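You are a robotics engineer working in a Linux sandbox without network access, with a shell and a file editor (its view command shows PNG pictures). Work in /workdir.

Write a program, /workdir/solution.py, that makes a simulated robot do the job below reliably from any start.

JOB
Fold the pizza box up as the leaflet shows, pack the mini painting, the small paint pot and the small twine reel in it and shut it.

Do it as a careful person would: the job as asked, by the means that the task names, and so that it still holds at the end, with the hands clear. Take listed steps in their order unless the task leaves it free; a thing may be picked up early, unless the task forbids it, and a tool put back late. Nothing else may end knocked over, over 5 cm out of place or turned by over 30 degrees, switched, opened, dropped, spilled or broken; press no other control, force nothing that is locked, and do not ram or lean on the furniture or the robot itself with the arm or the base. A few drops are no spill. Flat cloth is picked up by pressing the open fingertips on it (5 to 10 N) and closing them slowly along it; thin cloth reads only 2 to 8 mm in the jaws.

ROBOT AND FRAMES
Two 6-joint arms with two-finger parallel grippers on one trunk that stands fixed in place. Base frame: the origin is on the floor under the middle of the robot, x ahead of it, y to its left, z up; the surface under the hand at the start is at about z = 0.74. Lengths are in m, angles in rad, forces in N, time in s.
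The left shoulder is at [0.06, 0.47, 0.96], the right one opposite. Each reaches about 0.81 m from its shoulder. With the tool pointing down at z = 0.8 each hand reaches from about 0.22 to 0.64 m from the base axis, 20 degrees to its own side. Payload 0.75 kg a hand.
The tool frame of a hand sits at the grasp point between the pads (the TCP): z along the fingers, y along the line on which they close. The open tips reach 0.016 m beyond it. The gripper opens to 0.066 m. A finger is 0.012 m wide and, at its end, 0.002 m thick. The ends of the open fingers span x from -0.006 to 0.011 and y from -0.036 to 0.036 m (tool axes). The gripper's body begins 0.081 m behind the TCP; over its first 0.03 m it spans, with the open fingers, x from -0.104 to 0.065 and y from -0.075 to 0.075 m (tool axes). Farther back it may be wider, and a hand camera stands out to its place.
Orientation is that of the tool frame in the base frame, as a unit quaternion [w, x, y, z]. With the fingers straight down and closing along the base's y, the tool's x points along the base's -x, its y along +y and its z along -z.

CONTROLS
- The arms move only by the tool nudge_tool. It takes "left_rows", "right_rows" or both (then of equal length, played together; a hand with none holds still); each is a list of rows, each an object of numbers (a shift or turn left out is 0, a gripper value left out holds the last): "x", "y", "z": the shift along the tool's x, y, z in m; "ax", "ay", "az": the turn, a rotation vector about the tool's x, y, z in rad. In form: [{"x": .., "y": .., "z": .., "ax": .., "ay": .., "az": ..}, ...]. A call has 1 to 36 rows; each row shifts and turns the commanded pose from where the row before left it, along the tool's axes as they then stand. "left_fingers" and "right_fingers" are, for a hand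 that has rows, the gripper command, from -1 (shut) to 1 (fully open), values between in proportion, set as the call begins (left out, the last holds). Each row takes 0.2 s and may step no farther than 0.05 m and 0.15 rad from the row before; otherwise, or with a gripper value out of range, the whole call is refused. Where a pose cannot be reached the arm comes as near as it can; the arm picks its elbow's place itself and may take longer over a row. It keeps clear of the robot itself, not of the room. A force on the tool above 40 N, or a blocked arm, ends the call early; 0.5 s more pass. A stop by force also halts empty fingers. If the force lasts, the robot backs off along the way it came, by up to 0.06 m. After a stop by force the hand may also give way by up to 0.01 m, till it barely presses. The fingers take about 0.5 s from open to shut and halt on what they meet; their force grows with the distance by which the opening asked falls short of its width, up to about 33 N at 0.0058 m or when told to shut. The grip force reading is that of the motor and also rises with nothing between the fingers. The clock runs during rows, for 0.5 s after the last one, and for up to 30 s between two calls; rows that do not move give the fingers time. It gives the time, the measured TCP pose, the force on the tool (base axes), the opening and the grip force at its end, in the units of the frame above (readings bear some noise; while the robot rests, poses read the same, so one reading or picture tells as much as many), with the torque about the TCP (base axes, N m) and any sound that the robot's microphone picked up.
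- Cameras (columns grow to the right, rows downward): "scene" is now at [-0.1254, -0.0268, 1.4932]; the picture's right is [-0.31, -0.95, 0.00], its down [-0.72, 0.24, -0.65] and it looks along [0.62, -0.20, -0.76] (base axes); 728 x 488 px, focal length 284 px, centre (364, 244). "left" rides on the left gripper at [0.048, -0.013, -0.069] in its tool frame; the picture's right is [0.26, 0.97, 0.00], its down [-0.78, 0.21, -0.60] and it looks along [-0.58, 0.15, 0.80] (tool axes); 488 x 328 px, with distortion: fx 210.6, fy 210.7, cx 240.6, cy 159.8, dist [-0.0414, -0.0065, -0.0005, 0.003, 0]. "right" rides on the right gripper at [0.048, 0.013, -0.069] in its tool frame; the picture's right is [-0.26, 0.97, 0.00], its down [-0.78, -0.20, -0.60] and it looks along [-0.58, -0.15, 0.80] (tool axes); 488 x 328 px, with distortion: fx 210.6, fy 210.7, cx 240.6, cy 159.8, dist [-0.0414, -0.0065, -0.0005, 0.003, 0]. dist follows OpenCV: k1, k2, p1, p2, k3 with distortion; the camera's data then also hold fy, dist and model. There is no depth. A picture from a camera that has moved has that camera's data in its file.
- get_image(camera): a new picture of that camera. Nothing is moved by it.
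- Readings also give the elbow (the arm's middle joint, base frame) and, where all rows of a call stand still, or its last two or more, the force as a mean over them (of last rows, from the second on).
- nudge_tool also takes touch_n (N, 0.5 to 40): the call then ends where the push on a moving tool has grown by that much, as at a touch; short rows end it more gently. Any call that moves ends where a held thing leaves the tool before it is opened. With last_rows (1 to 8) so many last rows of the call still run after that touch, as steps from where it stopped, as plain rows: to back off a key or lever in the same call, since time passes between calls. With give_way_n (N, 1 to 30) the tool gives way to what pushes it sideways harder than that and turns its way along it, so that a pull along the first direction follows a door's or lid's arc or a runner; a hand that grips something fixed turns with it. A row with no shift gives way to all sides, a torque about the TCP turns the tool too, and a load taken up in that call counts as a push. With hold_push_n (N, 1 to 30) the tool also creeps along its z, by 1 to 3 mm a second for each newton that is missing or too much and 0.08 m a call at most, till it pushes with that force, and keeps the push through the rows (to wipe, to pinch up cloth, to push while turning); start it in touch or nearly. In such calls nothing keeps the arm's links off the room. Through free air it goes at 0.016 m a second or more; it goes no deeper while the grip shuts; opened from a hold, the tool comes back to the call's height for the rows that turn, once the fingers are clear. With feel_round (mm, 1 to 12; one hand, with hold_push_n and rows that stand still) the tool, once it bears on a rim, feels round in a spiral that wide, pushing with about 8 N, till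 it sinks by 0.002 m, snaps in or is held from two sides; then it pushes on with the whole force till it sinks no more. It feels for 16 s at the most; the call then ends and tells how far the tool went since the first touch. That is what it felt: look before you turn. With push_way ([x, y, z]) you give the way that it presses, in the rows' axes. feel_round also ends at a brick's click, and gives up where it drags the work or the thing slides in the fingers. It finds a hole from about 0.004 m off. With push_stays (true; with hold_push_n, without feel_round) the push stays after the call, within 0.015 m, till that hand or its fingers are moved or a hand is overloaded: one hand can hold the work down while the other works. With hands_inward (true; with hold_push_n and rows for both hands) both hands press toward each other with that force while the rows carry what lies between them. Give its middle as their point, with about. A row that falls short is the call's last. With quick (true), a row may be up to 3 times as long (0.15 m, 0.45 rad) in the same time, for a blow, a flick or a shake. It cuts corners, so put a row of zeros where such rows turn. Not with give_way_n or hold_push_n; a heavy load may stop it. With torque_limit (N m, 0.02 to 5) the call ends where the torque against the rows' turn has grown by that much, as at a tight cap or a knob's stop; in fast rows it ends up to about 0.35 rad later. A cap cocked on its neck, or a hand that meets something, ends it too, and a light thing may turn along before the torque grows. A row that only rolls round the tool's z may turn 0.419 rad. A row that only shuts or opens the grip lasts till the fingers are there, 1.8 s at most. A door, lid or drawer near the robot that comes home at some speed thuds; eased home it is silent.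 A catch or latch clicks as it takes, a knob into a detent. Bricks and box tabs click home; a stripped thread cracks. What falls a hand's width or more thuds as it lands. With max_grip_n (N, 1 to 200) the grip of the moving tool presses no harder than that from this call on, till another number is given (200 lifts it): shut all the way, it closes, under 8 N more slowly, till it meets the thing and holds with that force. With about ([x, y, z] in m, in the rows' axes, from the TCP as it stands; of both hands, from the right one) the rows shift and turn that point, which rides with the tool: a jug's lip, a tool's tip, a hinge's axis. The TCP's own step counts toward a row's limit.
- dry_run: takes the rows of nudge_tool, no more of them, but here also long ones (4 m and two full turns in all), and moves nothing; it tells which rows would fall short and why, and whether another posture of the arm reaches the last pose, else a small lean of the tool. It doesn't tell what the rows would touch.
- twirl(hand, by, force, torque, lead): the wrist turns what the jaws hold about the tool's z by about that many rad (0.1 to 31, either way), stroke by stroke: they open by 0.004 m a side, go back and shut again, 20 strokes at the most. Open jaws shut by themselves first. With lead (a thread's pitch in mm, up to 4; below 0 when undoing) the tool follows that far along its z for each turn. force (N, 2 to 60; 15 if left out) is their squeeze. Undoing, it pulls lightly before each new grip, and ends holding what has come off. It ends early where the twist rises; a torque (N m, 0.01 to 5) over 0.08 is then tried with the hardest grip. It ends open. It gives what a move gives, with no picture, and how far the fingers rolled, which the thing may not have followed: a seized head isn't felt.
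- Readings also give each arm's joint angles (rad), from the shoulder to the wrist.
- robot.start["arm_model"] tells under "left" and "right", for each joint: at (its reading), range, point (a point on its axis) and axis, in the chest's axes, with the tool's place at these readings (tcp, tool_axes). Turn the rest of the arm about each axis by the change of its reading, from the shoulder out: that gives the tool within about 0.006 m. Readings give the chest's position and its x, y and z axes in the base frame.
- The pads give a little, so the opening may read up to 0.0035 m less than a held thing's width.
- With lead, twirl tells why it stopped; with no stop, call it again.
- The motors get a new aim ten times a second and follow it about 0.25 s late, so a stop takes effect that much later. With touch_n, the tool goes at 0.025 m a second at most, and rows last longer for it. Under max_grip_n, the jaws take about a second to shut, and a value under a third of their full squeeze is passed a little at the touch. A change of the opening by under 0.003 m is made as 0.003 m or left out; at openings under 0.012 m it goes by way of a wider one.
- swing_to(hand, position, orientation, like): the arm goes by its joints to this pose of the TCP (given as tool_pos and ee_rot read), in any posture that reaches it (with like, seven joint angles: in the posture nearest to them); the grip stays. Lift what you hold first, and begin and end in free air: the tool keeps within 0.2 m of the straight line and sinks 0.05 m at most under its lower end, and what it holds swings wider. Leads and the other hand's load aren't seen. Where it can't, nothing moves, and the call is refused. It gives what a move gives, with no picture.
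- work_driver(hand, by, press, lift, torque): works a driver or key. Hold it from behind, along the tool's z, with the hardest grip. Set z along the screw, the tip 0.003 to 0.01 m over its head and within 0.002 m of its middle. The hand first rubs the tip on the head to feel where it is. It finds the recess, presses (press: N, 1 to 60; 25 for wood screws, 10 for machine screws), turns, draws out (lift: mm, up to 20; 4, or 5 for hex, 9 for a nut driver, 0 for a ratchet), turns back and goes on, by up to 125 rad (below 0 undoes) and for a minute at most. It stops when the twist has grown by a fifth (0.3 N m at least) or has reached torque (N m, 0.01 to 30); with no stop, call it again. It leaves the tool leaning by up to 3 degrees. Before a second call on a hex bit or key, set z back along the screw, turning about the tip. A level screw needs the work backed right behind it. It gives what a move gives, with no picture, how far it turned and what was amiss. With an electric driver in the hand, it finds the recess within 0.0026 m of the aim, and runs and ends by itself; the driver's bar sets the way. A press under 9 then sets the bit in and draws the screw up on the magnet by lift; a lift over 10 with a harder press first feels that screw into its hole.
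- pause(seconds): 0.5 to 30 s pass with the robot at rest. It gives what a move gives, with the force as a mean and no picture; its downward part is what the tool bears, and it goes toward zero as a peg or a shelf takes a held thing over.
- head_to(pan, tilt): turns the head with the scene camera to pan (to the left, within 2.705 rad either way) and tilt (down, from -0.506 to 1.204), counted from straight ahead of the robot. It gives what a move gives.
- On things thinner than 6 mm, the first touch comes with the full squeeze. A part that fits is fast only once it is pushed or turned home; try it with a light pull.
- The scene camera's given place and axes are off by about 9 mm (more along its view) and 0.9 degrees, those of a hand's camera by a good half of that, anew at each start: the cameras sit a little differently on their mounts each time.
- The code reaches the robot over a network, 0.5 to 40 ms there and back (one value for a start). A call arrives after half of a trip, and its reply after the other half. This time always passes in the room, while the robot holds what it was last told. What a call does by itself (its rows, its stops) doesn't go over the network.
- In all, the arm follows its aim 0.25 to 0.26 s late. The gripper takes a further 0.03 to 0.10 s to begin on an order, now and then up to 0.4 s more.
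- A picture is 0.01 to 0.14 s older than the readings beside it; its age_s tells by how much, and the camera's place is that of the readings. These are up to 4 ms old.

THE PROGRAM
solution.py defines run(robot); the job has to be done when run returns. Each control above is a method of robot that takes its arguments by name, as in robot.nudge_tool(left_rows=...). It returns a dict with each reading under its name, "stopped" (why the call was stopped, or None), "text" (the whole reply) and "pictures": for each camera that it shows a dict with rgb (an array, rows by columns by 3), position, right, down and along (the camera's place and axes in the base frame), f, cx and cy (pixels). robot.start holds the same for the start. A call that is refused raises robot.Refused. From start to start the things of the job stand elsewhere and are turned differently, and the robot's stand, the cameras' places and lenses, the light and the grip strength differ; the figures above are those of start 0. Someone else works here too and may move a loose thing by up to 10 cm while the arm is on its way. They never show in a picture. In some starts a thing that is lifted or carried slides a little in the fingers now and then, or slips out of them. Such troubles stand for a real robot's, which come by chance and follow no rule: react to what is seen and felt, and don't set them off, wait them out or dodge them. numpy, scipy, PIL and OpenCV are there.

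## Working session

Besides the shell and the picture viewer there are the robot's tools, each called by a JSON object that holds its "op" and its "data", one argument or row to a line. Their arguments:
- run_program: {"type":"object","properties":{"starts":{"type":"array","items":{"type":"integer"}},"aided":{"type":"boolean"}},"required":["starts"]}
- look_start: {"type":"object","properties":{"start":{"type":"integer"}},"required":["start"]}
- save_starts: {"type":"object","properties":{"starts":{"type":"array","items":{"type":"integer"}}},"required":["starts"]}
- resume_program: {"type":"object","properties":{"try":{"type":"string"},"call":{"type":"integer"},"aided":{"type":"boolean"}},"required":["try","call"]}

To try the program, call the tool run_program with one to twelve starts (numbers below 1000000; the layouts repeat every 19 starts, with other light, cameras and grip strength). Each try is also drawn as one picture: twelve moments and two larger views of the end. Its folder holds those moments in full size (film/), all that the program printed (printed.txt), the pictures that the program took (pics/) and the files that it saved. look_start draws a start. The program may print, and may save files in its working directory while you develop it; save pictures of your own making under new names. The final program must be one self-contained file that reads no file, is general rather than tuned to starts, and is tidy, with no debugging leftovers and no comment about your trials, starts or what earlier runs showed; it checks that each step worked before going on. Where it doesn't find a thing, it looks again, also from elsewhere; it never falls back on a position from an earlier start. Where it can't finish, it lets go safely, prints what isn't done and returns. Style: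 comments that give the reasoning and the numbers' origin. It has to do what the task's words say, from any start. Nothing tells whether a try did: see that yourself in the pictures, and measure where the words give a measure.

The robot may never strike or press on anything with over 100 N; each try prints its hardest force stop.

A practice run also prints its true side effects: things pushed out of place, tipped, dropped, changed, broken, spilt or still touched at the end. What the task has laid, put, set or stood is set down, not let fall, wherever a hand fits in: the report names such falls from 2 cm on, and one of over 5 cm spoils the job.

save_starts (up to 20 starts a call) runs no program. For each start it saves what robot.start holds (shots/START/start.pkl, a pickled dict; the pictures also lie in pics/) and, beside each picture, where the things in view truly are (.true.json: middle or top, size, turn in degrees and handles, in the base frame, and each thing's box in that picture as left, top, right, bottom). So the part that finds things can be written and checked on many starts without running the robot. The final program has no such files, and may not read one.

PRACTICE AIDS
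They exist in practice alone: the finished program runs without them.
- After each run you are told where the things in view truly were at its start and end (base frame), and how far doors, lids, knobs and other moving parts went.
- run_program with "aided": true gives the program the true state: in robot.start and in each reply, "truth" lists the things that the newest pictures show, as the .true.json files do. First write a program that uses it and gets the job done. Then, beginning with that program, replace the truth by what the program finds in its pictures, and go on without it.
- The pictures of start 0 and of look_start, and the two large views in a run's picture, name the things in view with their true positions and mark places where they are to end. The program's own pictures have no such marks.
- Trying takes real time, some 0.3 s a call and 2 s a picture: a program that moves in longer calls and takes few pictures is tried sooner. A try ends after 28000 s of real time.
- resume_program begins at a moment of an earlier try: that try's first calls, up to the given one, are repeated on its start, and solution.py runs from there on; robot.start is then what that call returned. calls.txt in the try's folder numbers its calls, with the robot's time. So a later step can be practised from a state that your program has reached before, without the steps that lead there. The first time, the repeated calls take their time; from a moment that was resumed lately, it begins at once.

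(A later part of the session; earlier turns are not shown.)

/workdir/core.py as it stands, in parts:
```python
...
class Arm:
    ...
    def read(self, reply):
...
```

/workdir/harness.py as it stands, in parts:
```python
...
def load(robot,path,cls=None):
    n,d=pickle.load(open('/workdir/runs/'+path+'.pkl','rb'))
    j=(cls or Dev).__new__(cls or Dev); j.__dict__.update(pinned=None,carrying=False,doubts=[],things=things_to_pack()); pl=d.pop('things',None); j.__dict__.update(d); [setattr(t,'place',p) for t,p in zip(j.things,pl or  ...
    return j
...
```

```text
Done after 566 s: the near side wall
Done after 650 s: the near back ear
Done after 684 s: the far back ear
Done after 742 s: the far front ear
Done after 798 s: the near front ear
Done after 826 s: the front wall
Done after 889 s: the inner wall
Done after 1001 s: the far wing
Done after 1108 s: the near wing
Done after 1172 s: the flap
Done after 1263 s: the back wall
Done after 1370 s: the packing
Done after 1458 s: shutting the lid
The box is folded, packed and shut.

start 385: the program ran to its end; ended at 1469 s after 1025 calls; force stops 6, the hardest at 44 N; side effects: none; picture: runs/128_start385/film.png
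truly, at the start (base frame, m): pizza box middle [0.293, -0.195, 0.741], turned 177.0 degrees; mini painting middle [0.38, 0.159, 0.752], turned 73.0 degrees; pizza box inside top [0.293, -0.196, 0.743], turned 177.0 degrees; small paint pot middle [0.466, 0.133, 0.754], turned 73.0 degrees; small twine reel middle [0.541, 0.111, 0.754], turned 73.0 degrees; pizza box front wall middle [0.299, -0.074, 0.741], turned to -0.0 degrees (shut 90.0, open 0.0); pizza box wall top middle [0.3, -0.047, 0.741], turned to -0.0 degrees (shut 90.0, open 0.0); pizza box left front ear middle [0.414, -0.078, 0.741], turned to -0.0 degrees (shut 90.0, open 0.0); kit tray middle [0.457, 0.136, 0.745], turned 73.0 degrees; pizza box inner wall middle [0.302, -0.02, 0.741], turned to 0.0 degrees (shut 90.0, open 0.0); pizza box left side middle [0.409, -0.2, 0.741], turned to 0.0 degrees (shut 90.0, open 0.0); pizza box right side middle [0.178, -0.189, 0.741], turned to 0.0 degrees (shut 90.0, open 0.0); box leaflet middle [0.58, -0.267, 0.873], turned -94.0 degrees; pizza box back wall middle [0.287, -0.315, 0.741], turned to -0.0 degrees (shut 90.0, open 0.0); pizza box left back ear middle [0.402, -0.32, 0.741], turned to 0.0 degrees (shut 90.0, open 0.0); yellow t-shirt middle [0.465, 0.405, 0.762], its own corners (two of the hem, then the upper outer ends) [[0.516, 0.428, 0.743], [0.461, 0.399, 0.742], [0.433, 0.467, 0.741], [0.509, 0.29, 0.741]], the middle of its top edge [0.42, 0.37, 0.742], 22% lying open
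truly, at the end (base frame, m): pizza box middle [0.308, -0.073, 0.741], turned -171.0 degrees; mini painting middle [0.283, -0.115, 0.751], turned 8.0 degrees; pizza box inside top [0.308, -0.075, 0.743], turned -171.0 degrees; small paint pot middle [0.348, -0.094, 0.753], turned 51.0 degrees; small twine reel middle [0.31, -0.025, 0.753], turned 36.0 degrees; yellow t-shirt middle [0.465, 0.405, 0.762], its own corners (two of the hem, then the upper outer ends) [[0.516, 0.428, 0.743], [0.461, 0.399, 0.742], [0.433, 0.467, 0.741], [0.509, 0.29, 0.741]], the middle of its top edge [0.42, 0.37, 0.742], 22% lying open
truly, parts that move: pizza box front wall turns from 90 (shut) to 0 (open) degrees: -0 at the start, -1.4 to 90.6 on the way, 89.5 at the end; pizza box wall top turns from 90 (shut) to 0 (open) degrees: -0 at the start, -0.2 to 97.3 on the way, 81.1 at the end; pizza box left front ear turns from 90 (shut) to 0 (open) degrees: -0 at the start, -24 to 165.6 on the way, 89.6 at the end; pizza box inner wall turns from 90 (shut) to 0 (open) degrees: 0 at the start, 0 to 109.8 on the way, 97.9 at the end; pizza box left side turns from 90 (shut) to 0 (open) degrees: 0 at the start, 0 to 147.1 on the way, 89.5 at the end; pizza box right side turns from 90 (shut) to 0 (open) degrees: 0 at the start, 0 to 161 on the way, 89.6 at the end; pizza box back wall turns from 90 (shut) to 0 (open) degrees: -0 at the start, -0.4 to 90.6 on the way, 87.6 at the end; pizza box left back ear turns from 90 (shut) to 0 (open) degrees: 0 at the start, -24.3 to 172 on the way, 89.6 at the end
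Done after 91 s: finding the blank
Done after 243 s: the far side wall
Done after 373 s: the near side wall
Done after 425 s: the near back ear
Done after 479 s: the far back ear
Done after 537 s: the far front ear
Done after 602 s: the near front ear
Done after 658 s: the front wall
Done after 722 s: the inner wall
Done after 876 s: the far wing
Done after 1124 s: the near wing
Done after 1188 s: the flap
Done after 1280 s: the back wall
Done after 1381 s: the packing
Done after 1469 s: shutting the lid
The box is folded, packed and shut.

start 387: the program ran to its end; ended at 1419 s after 1008 calls; force stops 12, the hardest at 41 N; side effects: none; picture: runs/128_start387/film.png
truly, at the start (base frame, m): pizza box middle [0.327, -0.166, 0.741], turned 173.0 degrees; mini painting middle [0.442, 0.168, 0.752], turned -75.0 degrees; pizza box inside top [0.327, -0.167, 0.743], turned 173.0 degrees; small paint pot middle [0.355, 0.145, 0.754], turned -75.0 degrees; small twine reel middle [0.28, 0.125, 0.754], turned -75.0 degrees; kit tray middle [0.365, 0.148, 0.745], turned -75.0 degrees; pizza box left side middle [0.442, -0.18, 0.741], turned to 0.0 degrees (shut 90.0, open 0.0); pizza box front wall middle [0.342, -0.046, 0.741], turned to -0.0 degrees (shut 90.0, open 0.0); pizza box left front ear middle [0.457, -0.059, 0.741], turned to -0.0 degrees (shut 90.0, open 0.0); pizza box back wall middle [0.312, -0.285, 0.741], turned to -0.0 degrees (shut 90.0, open 0.0); pizza box left back ear middle [0.427, -0.299, 0.741], turned to 0.0 degrees (shut 90.0, open 0.0); pizza box wall top middle [0.346, -0.019, 0.741], turned to -0.0 degrees (shut 90.0, open 0.0); pizza box inner wall middle [0.349, 0.008, 0.741], turned to 0.0 degrees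 (shut 90.0, open 0.0); pizza box right side middle [0.212, -0.151, 0.741], turned to 0.0 degrees (shut 90.0, open 0.0); pizza box right front ear middle [0.228, -0.03, 0.741], turned to -0.0 degrees (shut 90.0, open 0.0); box leaflet middle [0.664, -0.178, 0.873], turned -84.0 degrees
truly, at the end (base frame, m): pizza box middle [0.319, -0.152, 0.741], turned 170.0 degrees; mini painting middle [0.287, -0.183, 0.751], turned 170.0 degrees; pizza box inside top [0.319, -0.154, 0.743], turned 170.0 degrees; small paint pot middle [0.35, -0.182, 0.753], turned 22.0 degrees; small twine reel middle [0.336, -0.103, 0.753], turned -38.0 degrees; yellow t-shirt middle [0.515, 0.405, 0.762], its own corners (two of the hem, then the upper outer ends) [[0.566, 0.428, 0.743], [0.511, 0.399, 0.742], [0.483, 0.467, 0.741], [0.559, 0.29, 0.741]], the middle of its top edge [0.47, 0.37, 0.742], 22% lying open; pizza box back wall middle [0.303, -0.248, 0.766], turned to 87.5 degrees (shut 90.0, open 0.0); pizza box left back ear middle [0.367, -0.255, 0.765], turned to 89.5 degrees (shut 90.0, open 0.0); pizza box right back ear middle [0.24, -0.233, 0.765], turned to 89.5 degrees (shut 90.0, open 0.0)
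truly, parts that move: pizza box left side turns from 90 (shut) to 0 (open) degrees: 0 at the start, 0 to 162.2 on the way, 90.5 at the end; pizza box front wall turns from 90 (shut) to 0 (open) degrees: -0 at the start, -1.8 to 90.6 on the way, 89.5 at the end; pizza box left front ear turns from 90 (shut) to 0 (open) degrees: -0 at the start, -76.9 to 167.1 on the way, 89.6 at the end; pizza box back wall turns from 90 (shut) to 0 (open) degrees: -0 at the start, -0.4 to 90.6 on the way, 87.5 at the end; pizza box left back ear turns from 90 (shut) to 0 (open) degrees: 0 at the start, -77.3 to 172 on the way, 89.5 at the end; pizza box wall top turns from 90 (shut) to 0 (open) degrees: -0 at the start, -0.2 to 97 on the way, 80.9 at the end; pizza box inner wall turns from 90 (shut) to 0 (open) degrees: 0 at the start, -0.1 to 109.9 on the way, 98.1 at the end; pizza box right side turns from 90 (shut) to 0 (open) degrees: 0 at the start, 0 to 162.7 on the way, 90.7 at the end
Done after 91 s: finding the blank
Done after 231 s: the far side wall
Done after 502 s: the near side wall
Done after 546 s: the near back ear
Done after 582 s: the far back ear
Done after 640 s: the far front ear
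Done after 697 s: the near front ear
Done after 725 s: the front wall
Done after 791 s: the inner wall
Done after 907 s: the far wing
Done after 1055 s: the near wing
Done after 1137 s: the flap
Done after 1229 s: the back wall
Done after 1335 s: the packing
Done after 1419 s: shutting the lid
The box is folded, packed and shut.

start 388: the program ran to its end; ended at 1644 s after 1179 calls; force stops 18, the hardest at 42 N; side effects: none; picture: runs/128_start388/film.png
truly, at the start (base frame, m): pizza box middle [0.309, -0.058, 0.741], turned 165.0 degrees; mini painting middle [0.554, 0.287, 0.752], turned -93.0 degrees; pizza box inside top [0.309, -0.06, 0.743], turned 165.0 degrees; small paint pot middle [0.464, 0.293, 0.754], turned -93.0 degrees; small twine reel middle [0.386, 0.297, 0.754], turned -93.0 degrees; pizza box right side middle [0.197, -0.029, 0.741], turned to 0.0 degrees (shut 90.0, open 0.0); pizza box front wall middle [0.339, 0.059, 0.741], turned to -0.0 degrees (shut 90.0, open 0.0); pizza box back wall middle [0.279, -0.175, 0.741], turned to -0.0 degrees (shut 90.0, open 0.0); pizza box wall top middle [0.346, 0.086, 0.741], turned to -0.0 degrees (shut 90.0, open 0.0); pizza box left side middle [0.421, -0.087, 0.741], turned to 0.0 degrees (shut 90.0, open 0.0); pizza box right front ear middle [0.228, 0.09, 0.741], turned to -0.0 degrees (shut 90.0, open 0.0); pizza box right back ear middle [0.167, -0.145, 0.741], turned to 0.0 degrees (shut 90.0, open 0.0); pizza box inner wall middle [0.353, 0.112, 0.741], turned to 0.0 degrees (shut 90.0, open 0.0); pizza box left front ear middle [0.451, 0.032, 0.741], turned to -0.0 degrees (shut 90.0, open 0.0); pizza box left back ear middle [0.391, -0.203, 0.741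], turned to 0.0 degrees (shut 90.0, open 0.0); kit tray middle [0.474, 0.292, 0.745], turned -93.0 degrees
truly, at the end (base frame, m): pizza box middle [0.338, -0.042, 0.741], turned 170.0 degrees; mini painting middle [0.303, -0.073, 0.751], turned 170.0 degrees; pizza box inside top [0.338, -0.043, 0.743], turned 170.0 degrees; small paint pot middle [0.365, -0.071, 0.753], turned 17.0 degrees; small twine reel middle [0.355, 0.003, 0.753], turned 25.0 degrees; yellow t-shirt middle [0.515, 0.505, 0.762], its own corners (two of the hem, then the upper outer ends) [[0.566, 0.528, 0.743], [0.511, 0.499, 0.742], [0.483, 0.567, 0.741], [0.559, 0.39, 0.741]], the middle of its top edge [0.47, 0.47, 0.742], 22% lying open; kit tray middle [0.474, 0.292, 0.745], turned -93.0 degrees
truly, parts that move: pizza box right side turns from 90 (shut) to 0 (open) degrees: 0 at the start, 0 to 162.9 on the way, 91.3 at the end; pizza box front wall turns from 90 (shut) to 0 (open) degrees: -0 at the start, -1.3 to 91.3 on the way, 89.5 at the end; pizza box back wall turns from 90 (shut) to 0 (open) degrees: -0 at the start, -0.8 to 90.7 on the way, 87.9 at the end; pizza box wall top turns from 90 (shut) to 0 (open) degrees: -0 at the start, -0.2 to 97.3 on the way, 81.8 at the end; pizza box left side turns from 90 (shut) to 0 (open) degrees: 0 at the start, 0 to 149 on the way, 89.6 at the end; pizza box right front ear turns from 90 (shut) to 0 (open) degrees: -0 at the start, -78.8 to 167.3 on the way, 89.6 at the end; pizza box right back ear turns from 90 (shut) to 0 (open) degrees: 0 at the start, -78.8 to 172 on the way, 89.5 at the end; pizza box inner wall turns from 90 (shut) to 0 (open) degrees: 0 at the start, -0.1 to 109.9 on the way, 97.2 at the end
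Done after 97 s: finding the blank
Done after 231 s: the far side wall
Done after 763 s: the near side wall
Done after 818 s: the near back ear
Done after 853 s: the far back ear
Done after 912 s: the far front ear
Done after 969 s: the near front ear
Done after 1016 s: the front wall
Done after 1081 s: the inner wall
Done after 1206 s: the far wing
Done after 1323 s: the near wing
Done after 1386 s: the flap
Done after 1476 s: the back wall
Done after 1582 s: the packing
Done after 1644 s: shutting the lid
The box is folded, packed and shut.

start 390: the program ran to its end; ended at 1267 s after 887 calls; force stops 7, the hardest at 40 N; side effects: none; picture: runs/128_start390/film.png
truly, at the start (base frame, m): pizza box middle [0.386, -0.138, 0.741], turned 179.0 degrees; mini painting middle [0.401, 0.235, 0.752], turned 72.0 degrees; pizza box inside top [0.386, -0.139, 0.743], turned 179.0 degrees; small paint pot middle [0.487, 0.207, 0.754], turned 72.0 degrees; small twine reel middle [0.561, 0.183, 0.754], turned 72.0 degrees; pizza box right side middle [0.27, -0.135, 0.741], turned to 0.0 degrees (shut 90.0, open 0.0); pizza box front wall middle [0.388, -0.017, 0.741], turned to -0.0 degrees (shut 90.0, open 0.0); pizza box right front ear middle [0.272, -0.013, 0.741], turned to -0.0 degrees (shut 90.0, open 0.0); pizza box wall top middle [0.388, 0.011, 0.741], turned to -0.0 degrees (shut 90.0, open 0.0); pizza box back wall middle [0.383, -0.258, 0.741], turned to -0.0 degrees (shut 90.0, open 0.0); pizza box right back ear middle [0.268, -0.256, 0.741], turned to 0.0 degrees (shut 90.0, open 0.0); pizza box inner wall middle [0.389, 0.038, 0.741], turned to 0.0 degrees (shut 90.0, open 0.0); kit tray middle [0.477, 0.21, 0.745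], turned 72.0 degrees; pizza box left side middle [0.501, -0.14, 0.741], turned to 0.0 degrees (shut 90.0, open 0.0); pizza box left front ear middle [0.503, -0.017, 0.741], turned to -0.0 degrees (shut 90.0, open 0.0); yellow t-shirt middle [0.565, 0.456, 0.762], its own corners (two of the hem, then the upper outer ends) [[0.615, 0.479, 0.743], [0.561, 0.45, 0.742], [0.532, 0.517, 0.741], [0.609, 0.34, 0.741]], the middle of its top edge [0.519, 0.42, 0.742], 22% lying open
truly, at the end (base frame, m): pizza box middle [0.334, -0.044, 0.741], turned 171.0 degrees; mini painting middle [0.296, -0.079, 0.751], turned -10.0 degrees; pizza box inside top [0.334, -0.045, 0.743], turned 171.0 degrees; small paint pot middle [0.367, -0.079, 0.753], turned 19.0 degrees; small twine reel middle [0.35, 0.0, 0.753], turned 18.0 degrees; yellow t-shirt middle [0.565, 0.456, 0.762], its own corners (two of the hem, then the upper outer ends) [[0.615, 0.479, 0.743], [0.561, 0.45, 0.742], [0.532, 0.517, 0.741], [0.609, 0.34, 0.741]], the middle of its top edge [0.519, 0.42, 0.742], 22% lying open
truly, parts that move: pizza box right side turns from 90 (shut) to 0 (open) degrees: 0 at the start, 0 to 162.8 on the way, 91.4 at the end; pizza box front wall turns from 90 (shut) to 0 (open) degrees: -0 at the start, -1.5 to 90.7 on the way, 89.5 at the end; pizza box right front ear turns from 90 (shut) to 0 (open) degrees: -0 at the start, -78.6 to 164.8 on the way, 89.6 at the end; pizza box wall top turns from 90 (shut) to 0 (open) degrees: -0 at the start, -0.2 to 97.7 on the way, 82 at the end; pizza box back wall turns from 90 (shut) to 0 (open) degrees: -0 at the start, -0.6 to 90.6 on the way, 87.8 at the end; pizza box right back ear turns from 90 (shut) to 0 (open) degrees: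 0 at the start, -78.8 to 172 on the way, 89.5 at the end; pizza box inner wall turns from 90 (shut) to 0 (open) degrees: 0 at the start, -0.1 to 110.5 on the way, 97.1 at the end; pizza box left side turns from 90 (shut) to 0 (open) degrees: 0 at the start, 0 to 146.2 on the way, 89.6 at the end
Done after 85 s: finding the blank
Done after 181 s: the far side wall
Done after 385 s: the near side wall
Done after 445 s: the near back ear
Done after 479 s: the far back ear
Done after 539 s: the far front ear
Done after 598 s: the near front ear
Done after 625 s: the front wall
Done after 691 s: the inner wall
Done after 804 s: the far wing
Done after 935 s: the near wing
Done after 1004 s: the flap
Done after 1105 s: the back wall
Done after 1205 s: the packing
Done after 1267 s: shutting the lid
The box is folded, packed and shut.

start 392: the program ran to its end; ended at 1380 s after 967 calls; force stops 7, the hardest at 40 N; side effects: none; picture: runs/128_start392/film.png
truly, at the start (base frame, m): pizza box middle [0.368, -0.109, 0.741], turned 165.0 degrees; mini painting middle [0.455, 0.194, 0.752], turned -92.0 degrees; pizza box inside top [0.367, -0.11, 0.743], turned 165.0 degrees; small paint pot middle [0.365, 0.197, 0.754], turned -92.0 degrees; small twine reel middle [0.287, 0.199, 0.754], turned -92.0 degrees; kit tray middle [0.375, 0.196, 0.745], turned -92.0 degrees; pizza box right side middle [0.256, -0.079, 0.741], turned to 0.0 degrees (shut 90.0, open 0.0); pizza box front wall middle [0.399, 0.008, 0.741], turned to -0.0 degrees (shut 90.0, open 0.0); pizza box wall top middle [0.406, 0.035, 0.741], turned to -0.0 degrees (shut 90.0, open 0.0); pizza box right front ear middle [0.287, 0.039, 0.741], turned to -0.0 degrees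 (shut 90.0, open 0.0); pizza box inner wall middle [0.412, 0.061, 0.741], turned to 0.0 degrees (shut 90.0, open 0.0); pizza box left side middle [0.48, -0.138, 0.741], turned to 0.0 degrees (shut 90.0, open 0.0); pizza box back wall middle [0.337, -0.226, 0.741], turned to -0.0 degrees (shut 90.0, open 0.0); pizza box right back ear middle [0.226, -0.196, 0.741], turned to 0.0 degrees (shut 90.0, open 0.0); pizza box left front ear middle [0.511, -0.02, 0.741], turned to -0.0 degrees (shut 90.0, open 0.0); pizza box left back ear middle [0.449, -0.254, 0.741], turned to 0.0 degrees (shut 90.0, open 0.0)
truly, at the end (base frame, m): pizza box middle [0.352, -0.129, 0.741], turned 173.0 degrees; mini painting middle [0.319, -0.157, 0.751], turned 172.0 degrees; pizza box inside top [0.352, -0.131, 0.743], turned 173.0 degrees; small paint pot middle [0.384, -0.158, 0.753], turned 22.0 degrees; small twine reel middle [0.365, -0.081, 0.753], turned 97.0 degrees; yellow t-shirt middle [0.515, 0.455, 0.762], its own corners (two of the hem, then the upper outer ends) [[0.565, 0.479, 0.743], [0.511, 0.45, 0.742], [0.482, 0.517, 0.741], [0.559, 0.34, 0.741]], the middle of its top edge [0.469, 0.42, 0.742], 22% lying open; pizza box back wall middle [0.341, -0.226, 0.766], turned to 87.5 degrees (shut 90.0, open 0.0); kit tray middle [0.375, 0.196, 0.745], turned -92.0 degrees; pizza box right back ear middle [0.277, -0.214, 0.765], turned to 89.4 degrees (shut 90.0, open 0.0); pizza box left back ear middle [0.405, -0.23, 0.766], turned to 89.4 degrees (shut 90.0, open 0.0)
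truly, parts that move: pizza box right side turns from 90 (shut) to 0 (open) degrees: 0 at the start, 0 to 162.9 on the way, 90 at the end; pizza box front wall turns from 90 (shut) to 0 (open) degrees: -0 at the start, -1.4 to 90.6 on the way, 89.5 at the end; pizza box wall top turns from 90 (shut) to 0 (open) degrees: -0 at the start, -0.2 to 97.3 on the way, 82.1 at the end; pizza box right front ear turns from 90 (shut) to 0 (open) degrees: -0 at the start, -78.6 to 163.9 on the way, 89.6 at the end; pizza box inner wall turns from 90 (shut) to 0 (open) degrees: 0 at the start, -0.2 to 109.6 on the way, 97 at the end; pizza box left side turns from 90 (shut) to 0 (open) degrees: 0 at the start, 0 to 153.1 on the way, 89.7 at the end; pizza box back wall turns from 90 (shut) to 0 (open) degrees: -0 at the start, -0.3 to 90.5 on the way, 87.5 at the end; pizza box right back ear turns from 90 (shut) to 0 (open) degrees: 0 at the start, -78.8 to 172 on the way, 89.4 at the end
Done after 90 s: finding the blank
Done after 214 s: the far side wall
Done after 506 s: the near side wall
Done after 547 s: the near back ear
Done after 582 s: the far back ear
Done after 639 s: the far front ear
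Done after 700 s: the near front ear
Done after 759 s: the front wall
Done after 826 s: the inner wall
Done after 941 s: the far wing
Done after 1049 s: the near wing
Done after 1094 s: the flap
Done after 1184 s: the back wall
Done after 1293 s: the packing
Done after 1380 s: shutting the lid
The box is folded, packed and shut.

start 393: the program ran to its end; ended at 1539 s after 1067 calls; force stops 10, the hardest at 41 N; side effects: none; picture: runs/128_start393/film.png
truly, at the start (base frame, m): pizza box middle [0.385, -0.135, 0.741], turned 176.0 degrees; mini painting middle [0.361, 0.185, 0.752], turned 99.0 degrees; pizza box inside top [0.385, -0.137, 0.743], turned 176.0 degrees; small paint pot middle [0.45, 0.2, 0.754], turned 99.0 degrees; small twine reel middle [0.527, 0.213, 0.754], turned 99.0 degrees; kit tray middle [0.44, 0.198, 0.745], turned 99.0 degrees; pizza box inner wall middle [0.397, 0.04, 0.741], turned to 0.0 degrees (shut 90.0, open 0.0); pizza box right side middle [0.27, -0.127, 0.741], turned to 0.0 degrees (shut 90.0, open 0.0); pizza box wall top middle [0.395, 0.013, 0.741], turned to -0.0 degrees (shut 90.0, open 0.0); pizza box front wall middle [0.393, -0.014, 0.741], turned to -0.0 degrees (shut 90.0, open 0.0); pizza box right front ear middle [0.278, -0.005, 0.741], turned to -0.0 degrees (shut 90.0, open 0.0); pizza box back wall middle [0.377, -0.255, 0.741], turned to -0.0 degrees (shut 90.0, open 0.0); pizza box right back ear middle [0.262, -0.247, 0.741], turned to 0.0 degrees (shut 90.0, open 0.0); yellow t-shirt middle [0.515, 0.455, 0.762], its own corners (two of the hem, then the upper outer ends) [[0.566, 0.478, 0.743], [0.511, 0.449, 0.742], [0.483, 0.517, 0.741], [0.559, 0.34, 0.741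]], the middle of its top edge [0.47, 0.42, 0.742], 22% lying open; pizza box left side middle [0.501, -0.143, 0.741], turned to 0.0 degrees (shut 90.0, open 0.0); pizza box left front ear middle [0.509, -0.02, 0.741], turned to -0.0 degrees (shut 90.0, open 0.0)
truly, at the end (base frame, m): pizza box middle [0.347, -0.125, 0.741], turned 168.0 degrees; mini painting middle [0.31, -0.151, 0.751], turned 168.0 degrees; pizza box inside top [0.347, -0.127, 0.743], turned 168.0 degrees; small paint pot middle [0.373, -0.159, 0.753], turned 44.0 degrees; small twine reel middle [0.359, -0.088, 0.753], turned 0.0 degrees; yellow t-shirt middle [0.515, 0.455, 0.762], its own corners (two of the hem, then the upper outer ends) [[0.566, 0.478, 0.743], [0.511, 0.449, 0.742], [0.483, 0.517, 0.741], [0.559, 0.34, 0.741]], the middle of its top edge [0.47, 0.42, 0.742], 22% lying open; pizza box back wall middle [0.328, -0.221, 0.766], turned to 87.5 degrees (shut 90.0, open 0.0); pizza box left back ear middle [0.392, -0.23, 0.766], turned to 89.7 degrees (shut 90.0, open 0.0); pizza box right back ear middle [0.266, -0.204, 0.765], turned to 89.5 degrees (shut 90.0, open 0.0); kit tray middle [0.44, 0.198, 0.745], turned 99.0 degrees
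truly, parts that move: pizza box inner wall turns from 90 (shut) to 0 (open) degrees: 0 at the start, 0 to 109.4 on the way, 97.9 at the end; pizza box right side turns from 90 (shut) to 0 (open) degrees: 0 at the start, 0 to 163.1 on the way, 90.9 at the end; pizza box wall top turns from 90 (shut) to 0 (open) degrees: -0 at the start, -0.2 to 97.4 on the way, 81.2 at the end; pizza box front wall turns from 90 (shut) to 0 (open) degrees: -0 at the start, -1.1 to 90.7 on the way, 89.5 at the end; pizza box right front ear turns from 90 (shut) to 0 (open) degrees: -0 at the start, -78.8 to 163.3 on the way, 89.6 at the end; pizza box back wall turns from 90 (shut) to 0 (open) degrees: -0 at the start, -0.4 to 90.7 on the way, 87.5 at the end; pizza box right back ear turns from 90 (shut) to 0 (open) degrees: 0 at the start, -78.8 to 172 on the way, 89.5 at the end; pizza box left side turns from 90 (shut) to 0 (open) degrees: 0 at the start, 0 to 146.6 on the way, 89.6 at the end
Done after 89 s: finding the blank
Done after 209 s: the far side wall
Done after 594 s: the near side wall
Done after 655 s: the near back ear
Done after 690 s: the far back ear
Done after 750 s: the far front ear
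Done after 808 s: the near front ear
Done after 835 s: the front wall
Done after 903 s: the inner wall
Done after 1040 s: the far wing
Done after 1154 s: the near wing
Done after 1242 s: the flap
Done after 1336 s: the back wall
Done after 1454 s: the packing
Done after 1539 s: shutting the lid
The box is folded, packed and shut.

start 394: the program ran to its end; ended at 1612 s after 1144 calls; force stops 21, the hardest at 40 N; side effects: none; picture: runs/128_start394/film.png
truly, at the start (base frame, m): pizza box middle [0.323, -0.203, 0.741], turned -179.0 degrees; mini painting middle [0.564, 0.121, 0.752], turned -72.0 degrees; pizza box inside top [0.323, -0.205, 0.743], turned -179.0 degrees; small paint pot middle [0.478, 0.093, 0.754], turned -72.0 degrees; small twine reel middle [0.404, 0.069, 0.754], turned -72.0 degrees; pizza box inner wall middle [0.32, -0.028, 0.741], turned to 0.0 degrees (shut 90.0, open 0.0); kit tray middle [0.488, 0.096, 0.745], turned -72.0 degrees; pizza box wall top middle [0.32, -0.055, 0.741], turned to -0.0 degrees (shut 90.0, open 0.0); pizza box front wall middle [0.321, -0.082, 0.741], turned to -0.0 degrees (shut 90.0, open 0.0); pizza box left front ear middle [0.436, -0.078, 0.741], turned to -0.0 degrees (shut 90.0, open 0.0); pizza box right side middle [0.208, -0.205, 0.741], turned to 0.0 degrees (shut 90.0, open 0.0); pizza box right front ear middle [0.205, -0.083, 0.741], turned to -0.0 degrees (shut 90.0, open 0.0); pizza box left side middle [0.439, -0.201, 0.741], turned to 0.0 degrees (shut 90.0, open 0.0); pizza box back wall middle [0.326, -0.324, 0.741], turned to -0.0 degrees (shut 90.0, open 0.0); pizza box right back ear middle [0.21, -0.325, 0.741], turned to 0.0 degrees (shut 90.0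, open 0.0); pizza box left back ear middle [0.441, -0.321, 0.741], turned to 0.0 degrees (shut 90.0, open 0.0)
truly, at the end (base frame, m): pizza box middle [0.299, -0.093, 0.741], turned 176.0 degrees; mini painting middle [0.269, -0.125, 0.751], turned 177.0 degrees; pizza box inside top [0.299, -0.095, 0.743], turned 176.0 degrees; small paint pot middle [0.331, -0.121, 0.753], turned 1.0 degrees; small twine reel middle [0.307, -0.05, 0.753], turned -90.0 degrees; yellow t-shirt middle [0.515, 0.355, 0.762], its own corners (two of the hem, then the upper outer ends) [[0.566, 0.378, 0.743], [0.511, 0.349, 0.742], [0.483, 0.417, 0.741], [0.559, 0.24, 0.741]], the middle of its top edge [0.47, 0.32, 0.742], 22% lying open
truly, parts that move: pizza box inner wall turns from 90 (shut) to 0 (open) degrees: 0 at the start, -0.1 to 109.9 on the way, 97.5 at the end; pizza box wall top turns from 90 (shut) to 0 (open) degrees: -0 at the start, -0.2 to 97.3 on the way, 81.6 at the end; pizza box front wall turns from 90 (shut) to 0 (open) degrees: -0 at the start, -1.2 to 90.7 on the way, 89.5 at the end; pizza box left front ear turns from 90 (shut) to 0 (open) degrees: -0 at the start, -34.3 to 167.9 on the way, 89.6 at the end; pizza box right side turns from 90 (shut) to 0 (open) degrees: 0 at the start, 0 to 162.9 on the way, 91.3 at the end; pizza box right front ear turns from 90 (shut) to 0 (open) degrees: -0 at the start, -78.7 to 166 on the way, 89.6 at the end; pizza box left side turns from 90 (shut) to 0 (open) degrees: 0 at the start, 0 to 150.5 on the way, 89.6 at the end; pizza box back wall turns from 90 (shut) to 0 (open) degrees: -0 at the start, -0.5 to 90.6 on the way, 87.5 at the end
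Done after 77 s: finding the blank
Done after 169 s: the far side wall
Done after 646 s: the near side wall
Done after 690 s: the near back ear
Done after 724 s: the far back ear
Done after 784 s: the far front ear
Done after 840 s: the near front ear
Done after 889 s: the front wall
Done after 952 s: the inner wall
Done after 1091 s: the far wing
Done after 1258 s: the near wing
Done after 1361 s: the flap
Done after 1442 s: the back wall
Done after 1549 s: the packing
Done after 1612 s: shutting the lid
The box is folded, packed and shut.

start 396: the program ran to its end; ended at 1418 s after 967 calls; force stops 6, the hardest at 40 N; side effects: none; picture: runs/128_start396/film.png
truly, at the start (base frame, m): pizza box middle [0.347, -0.064, 0.741], turned -171.0 degrees; mini painting middle [0.573, 0.232, 0.752], turned -118.0 degrees; pizza box inside top [0.348, -0.065, 0.743], turned -171.0 degrees; small paint pot middle [0.494, 0.275, 0.754], turned -118.0 degrees; small twine reel middle [0.425, 0.312, 0.754], turned -118.0 degrees; pizza box right side middle [0.233, -0.081, 0.741], turned to 0.0 degrees (shut 90.0, open 0.0); pizza box right front ear middle [0.215, 0.04, 0.741], turned to -0.0 degrees (shut 90.0, open 0.0); pizza box front wall middle [0.329, 0.056, 0.741], turned to -0.0 degrees (shut 90.0, open 0.0); pizza box right back ear middle [0.251, -0.2, 0.741], turned to 0.0 degrees (shut 90.0, open 0.0); pizza box back wall middle [0.365, -0.183, 0.741], turned to -0.0 degrees (shut 90.0, open 0.0); pizza box wall top middle [0.325, 0.083, 0.741], turned to -0.0 degrees (shut 90.0, open 0.0); pizza box inner wall middle [0.321, 0.109, 0.741], turned to 0.0 degrees (shut 90.0, open 0.0); pizza box left side middle [0.462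, -0.046, 0.741], turned to 0.0 degrees (shut 90.0, open 0.0); kit tray middle [0.503, 0.27, 0.745], turned -118.0 degrees; pizza box left front ear middle [0.443, 0.075, 0.741], turned to -0.0 degrees (shut 90.0, open 0.0); pizza box left back ear middle [0.479, -0.165, 0.741], turned to 0.0 degrees (shut 90.0, open 0.0)
truly, at the end (base frame, m): pizza box middle [0.336, -0.038, 0.741], turned 171.0 degrees; mini painting middle [0.3, -0.064, 0.751], turned 172.0 degrees; pizza box inside top [0.336, -0.04, 0.743], turned 171.0 degrees; small paint pot middle [0.366, -0.069, 0.753], turned 129.0 degrees; small twine reel middle [0.352, 0.005, 0.753], turned -7.0 degrees; yellow t-shirt middle [0.515, 0.505, 0.762], its own corners (two of the hem, then the upper outer ends) [[0.565, 0.529, 0.743], [0.511, 0.5, 0.742], [0.482, 0.567, 0.741], [0.559, 0.39, 0.741]], the middle of its top edge [0.469, 0.47, 0.742], 22% lying open; kit tray middle [0.503, 0.27, 0.745], turned -118.0 degrees
truly, parts that move: pizza box right side turns from 90 (shut) to 0 (open) degrees: 0 at the start, 0 to 163 on the way, 91.1 at the end; pizza box right front ear turns from 90 (shut) to 0 (open) degrees: -0 at the start, -78.8 to 164.7 on the way, 89.6 at the end; pizza box front wall turns from 90 (shut) to 0 (open) degrees: -0 at the start, -1.1 to 90.7 on the way, 89.5 at the end; pizza box right back ear turns from 90 (shut) to 0 (open) degrees: 0 at the start, -78.8 to 172 on the way, 89.7 at the end; pizza box back wall turns from 90 (shut) to 0 (open) degrees: -0 at the start, -0.6 to 90.6 on the way, 88.3 at the end; pizza box wall top turns from 90 (shut) to 0 (open) degrees: -0 at the start, -0.2 to 97.6 on the way, 80.6 at the end; pizza box inner wall turns from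 90 (shut) to 0 (open) degrees: 0 at the start, -0.1 to 110.1 on the way, 98.5 at the end; pizza box left side turns from 90 (shut) to 0 (open) degrees: 0 at the start, 0 to 149.4 on the way, 89.6 at the end
Done after 100 s: finding the blank
Done after 233 s: the far side wall
Done after 520 s: the near side wall
Done after 580 s: the near back ear
Done after 614 s: the far back ear
Done after 673 s: the far front ear
Done after 732 s: the near front ear
Done after 759 s: the front wall
Done after 823 s: the inner wall
Done after 938 s: the far wing
Done after 1080 s: the near wing
Done after 1149 s: the flap
Done after 1249 s: the back wall
Done after 1356 s: the packing
Done after 1418 s: shutting the lid
The box is folded, packed and shut.

start 397: the program ran to its end; ended at 1533 s after 1117 calls; force stops 15, the hardest at 56 N; side effects: none; picture: runs/128_start397/film.png
truly, at the start (base frame, m): pizza box middle [0.311, -0.056, 0.741], turned 167.0 degrees; mini painting middle [0.482, 0.256, 0.752], turned -97.0 degrees; pizza box inside top [0.311, -0.058, 0.743], turned 167.0 degrees; small paint pot middle [0.393, 0.267, 0.754], turned -97.0 degrees; small twine reel middle [0.315, 0.277, 0.754], turned -97.0 degrees; kit tray middle [0.403, 0.266, 0.745], turned -97.0 degrees; pizza box left side middle [0.424, -0.082, 0.741], turned to 0.0 degrees (shut 90.0, open 0.0); pizza box front wall middle [0.338, 0.061, 0.741], turned to -0.0 degrees (shut 90.0, open 0.0); pizza box left front ear middle [0.451, 0.038, 0.741], turned to -0.0 degrees (shut 90.0, open 0.0); pizza box wall top middle [0.344, 0.088, 0.741], turned to -0.0 degrees (shut 90.0, open 0.0); pizza box back wall middle [0.284, -0.174, 0.741], turned to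 -0.0 degrees (shut 90.0, open 0.0); pizza box right side middle [0.198, -0.031, 0.741], turned to 0.0 degrees (shut 90.0, open 0.0); pizza box inner wall middle [0.349, 0.114, 0.741], turned to 0.0 degrees (shut 90.0, open 0.0); pizza box left back ear middle [0.397, -0.199, 0.741], turned to 0.0 degrees (shut 90.0, open 0.0); pizza box right front ear middle [0.225, 0.088, 0.741], turned to -0.0 degrees (shut 90.0, open 0.0); yellow t-shirt middle [0.515, 0.505, 0.762], its own corners (two of the hem, then the upper outer ends) [[0.566, 0.528, 0.743], [0.511, 0.499, 0.742], [0.483, 0.567, 0.741], [0.559, 0.39, 0.741]], the middle of its top edge [0.47, 0.47, 0.742], 22% lying open
truly, at the end (base frame, m): pizza box middle [0.328, -0.049, 0.741], turned 170.0 degrees; mini painting middle [0.293, -0.077, 0.751], turned 167.0 degrees; pizza box inside top [0.327, -0.051, 0.743], turned 170.0 degrees; small paint pot middle [0.359, -0.079, 0.753], turned 28.0 degrees; small twine reel middle [0.345, -0.003, 0.753], turned 13.0 degrees; yellow t-shirt middle [0.515, 0.505, 0.762], its own corners (two of the hem, then the upper outer ends) [[0.566, 0.528, 0.743], [0.511, 0.499, 0.742], [0.483, 0.567, 0.741], [0.559, 0.39, 0.741]], the middle of its top edge [0.47, 0.47, 0.742], 22% lying open; kit tray middle [0.403, 0.266, 0.745], turned -97.0 degrees
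truly, parts that move: pizza box left side turns from 90 (shut) to 0 (open) degrees: 0 at the start, 0 to 151.3 on the way, 89.5 at the end; pizza box front wall turns from 90 (shut) to 0 (open) degrees: -0 at the start, -1 to 90.6 on the way, 89.5 at the end; pizza box left front ear turns from 90 (shut) to 0 (open) degrees: -0 at the start, -40.5 to 164.8 on the way, 89.6 at the end; pizza box wall top turns from 90 (shut) to 0 (open) degrees: -0 at the start, -0.2 to 97.6 on the way, 81.5 at the end; pizza box back wall turns from 90 (shut) to 0 (open) degrees: -0 at the start, -0.6 to 90.6 on the way, 87.5 at the end; pizza box right side turns from 90 (shut) to 0 (open) degrees: 0 at the start, 0 to 163.2 on the way, 91.3 at the end; pizza box inner wall turns from 90 (shut) to 0 (open) degrees: 0 at the start, 0 to 110.1 on the way, 97.6 at the end; pizza box left back ear turns from 90 (shut) to 0 (open) degrees: 0 at the start, -41 to 172 on the way, 90.2 at the end
Done after 83 s: finding the blank
Done after 194 s: the far side wall
Done after 591 s: the near side wall
Done after 663 s: the near back ear
Done after 697 s: the far back ear
Done after 756 s: the far front ear
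Done after 819 s: the near front ear
Done after 846 s: the front wall
Done after 912 s: the inner wall
Done after 1024 s: the far wing
Done after 1201 s: the near wing
Done after 1272 s: the flap
Done after 1368 s: the back wall
Done after 1473 s: the packing
Done after 1533 s: shutting the lid
The box is folded, packed and shut.
```

```bash
cd /workdir; cp core.py old/core_128.py; ls runs/128_start382 runs/128_start382/film; python3 - <<'E'
from PIL import Image
print(Image.open('/workdir/runs/128_start382/film.png').size)
import glob
for f in sorted(glob.glob('/workdir/runs/128_start382/film/*'))[-4:]: print(f,Image.open(f).size if f.endswith('png') else '')
E
```

```text
runs/128_start382:
calls.txt
film
film.png
pics
printed.txt
solution.py

runs/128_start382/film:
00_0s.png
01_608s.png
02_914s.png
03_1097s.png
04_1248s.png
05_1310s.png
06_1386s.png
07_1417s.png
08_1453s.png
09_1454s.png
10_1485s.png
11_1539s.png
(1280, 1000)
/workdir/runs/128_start382/film/08_1453s.png (640, 400)
/workdir/runs/128_start382/film/09_1454s.png (640, 400)
/workdir/runs/128_start382/film/10_1485s.png (640, 400)
/workdir/runs/128_start382/film/11_1539s.png (640, 400)
```

View /workdir/runs/128_start388/film.png

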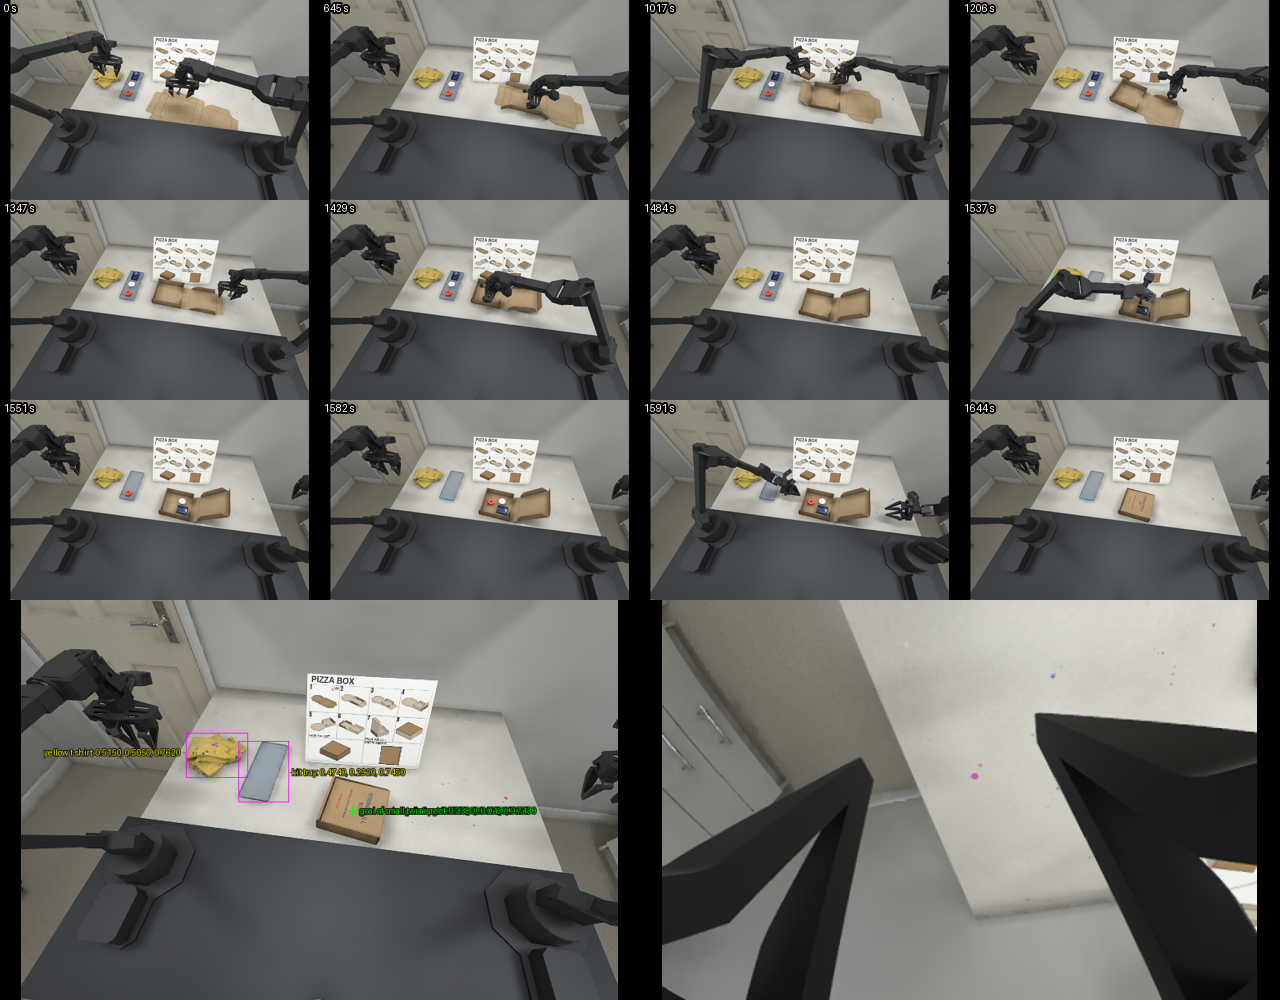

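```bash
cd /workdir; ls runs/128_start382/pics | tail -4; cat > ends.py <<'E'
import sys,glob,json,cv2,numpy as np
ims=[]
for d in sorted(glob.glob('runs/%s_start*'%sys.argv[1])):
    f=sorted(glob.glob(d+'/pics/*_scene.png'),key=lambda s:int(s.split('/')[-1].split('_')[0]))[-1]
    im=cv2.imread(f); c=json.load(open(f[:-4]+'.json'))
    # find the card
    b,g,r=[im[...,k].astype(float) for k in range(3)]
    m=((r-b)/(r+b+1)>0.15)&(g<0.85*r)&(r>60)
    m=cv2.morphologyEx(m.astype(np.uint8),cv2.MORPH_OPEN,np.ones((9,9),np.uint8))
    n,l,st,ce=cv2.connectedComponentsWithStats(m); k=1+np.argmax(st[1:,4]); x,y=ce[k]
    s=0.36; M=np.array([[s,0,x-s*200],[0,s,y-s*150]])
    o=cv2.warpAffine(im,M,(400,300),flags=cv2.INTER_CUBIC|cv2.WARP_INVERSE_MAP)
    cv2.putText(o,d.split('start')[1],(4,18),0,0.6,(0,0,255),2); ims.append(o)
ims+=[ims[0]*0]*(-len(ims)%4)
cv2.imwrite('tmp/ends.png',np.vstack([np.hstack(ims[i:i+4]) for i in range(0,len(ims),4)]))
E
python3 ends.py 128
```

```text
992_scene.json
992_scene.png
993_right.json
993_right.pngTraceback (most recent call last):
  File "/workdir/ends.py", line 10, in <module>
    n,l,st,ce=cv2.connectedComponentsWithStats(m); k=1+np.argmax(st[1:,4]); x,y=ce[k]
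                                                       ~~~~~~~~~^^^^^^^^^^
    return _wrapfunc(a, 'argmax', axis=axis, out=out, **kwds)
    return bound(*args, **kwds)
ValueError: attempt to get argmax of an empty sequence
```

View /workdir/tmp/ends.png

```text
The path /workdir/tmp/ends.png does not exist. Please provide a valid path.
```

```bash
cd /workdir; python3 - <<'E'
s=open('ends.py').read()
s=s.replace(">0.15)&(g<0.85*r)",">0.1)&(g<0.9*r)")
open('ends.py','w').write(s)
E
python3 ends.py 128
```

```text
(no output)
```

View /workdir/tmp/ends.png

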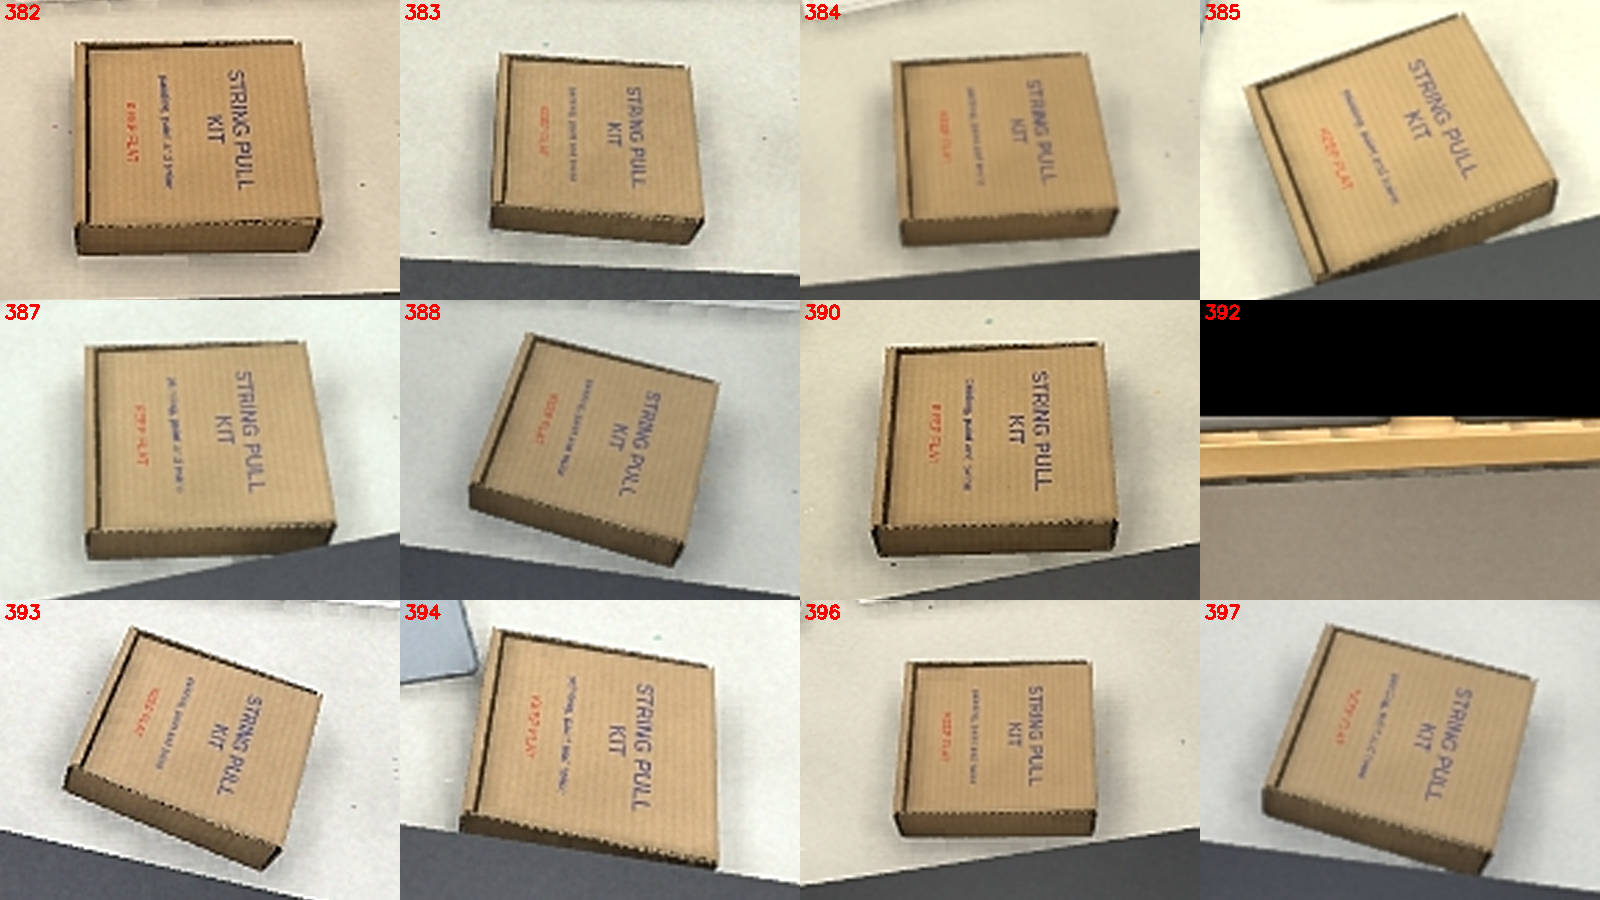

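```bash
cd /workdir; python3 - <<'E'
s=open('ends.py').read()
s=s.replace("    m=cv2.morphologyEx","    m[:110]=0; m[:,:150]=0; m[:,600:]=0\n    m=cv2.morphologyEx")
open('ends.py','w').write(s)
E
python3 ends.py 128; python3 -c "
import cv2; im=cv2.imread('/workdir/tmp/ends.png'); cv2.imwrite('/workdir/tmp/e392.png',im[300:600,1200:1600])"; awk '$2>375 && $2<470' runs/128_start388/calls.txt | grep -v get_image | cut -c1-150 | head -50
```

```text
260 377.1 s nudge_tool
261 378.2 s nudge_tool
262 379.4 s nudge_tool
263 380.8 s nudge_tool
264 382.1 s nudge_tool
265 383.3 s nudge_tool
266 384.6 s nudge_tool
267 385.6 s nudge_tool
268 386.3 s nudge_tool
269 387.3 s nudge_tool
270 388.2 s nudge_tool
271 389.1 s nudge_tool
272 390.1 s nudge_tool
273 391.0 s nudge_tool
274 391.9 s nudge_tool
275 394.1 s nudge_tool
278 397.1 s swing_to
279 399.9 s nudge_tool
282 401.3 s nudge_tool
283 403.0 s nudge_tool
284 404.3 s nudge_tool
285 407.0 s nudge_tool
286 408.8 s nudge_tool
287 410.3 s nudge_tool
289 416.0 s nudge_tool
292 417.4 s nudge_tool
293 419.9 s nudge_tool
294 421.1 s nudge_tool
295 421.9 s nudge_tool
296 423.2 s nudge_tool
297 424.6 s nudge_tool
298 425.3 s nudge_tool
299 426.3 s nudge_tool
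300 427.0 s nudge_tool
301 427.8 s nudge_tool
302 428.9 s nudge_tool
303 429.9 s nudge_tool
304 430.8 s nudge_tool
305 431.7 s nudge_tool
306 433.9 s nudge_tool
309 435.9 s swing_to
310 442.0 s nudge_tool
313 443.4 s nudge_tool
314 445.9 s nudge_tool
315 447.0 s nudge_tool
316 448.3 s nudge_tool
317 449.6 s nudge_tool
318 450.9 s nudge_tool
319 452.2 s nudge_tool
320 452.9 s nudge_tool
```

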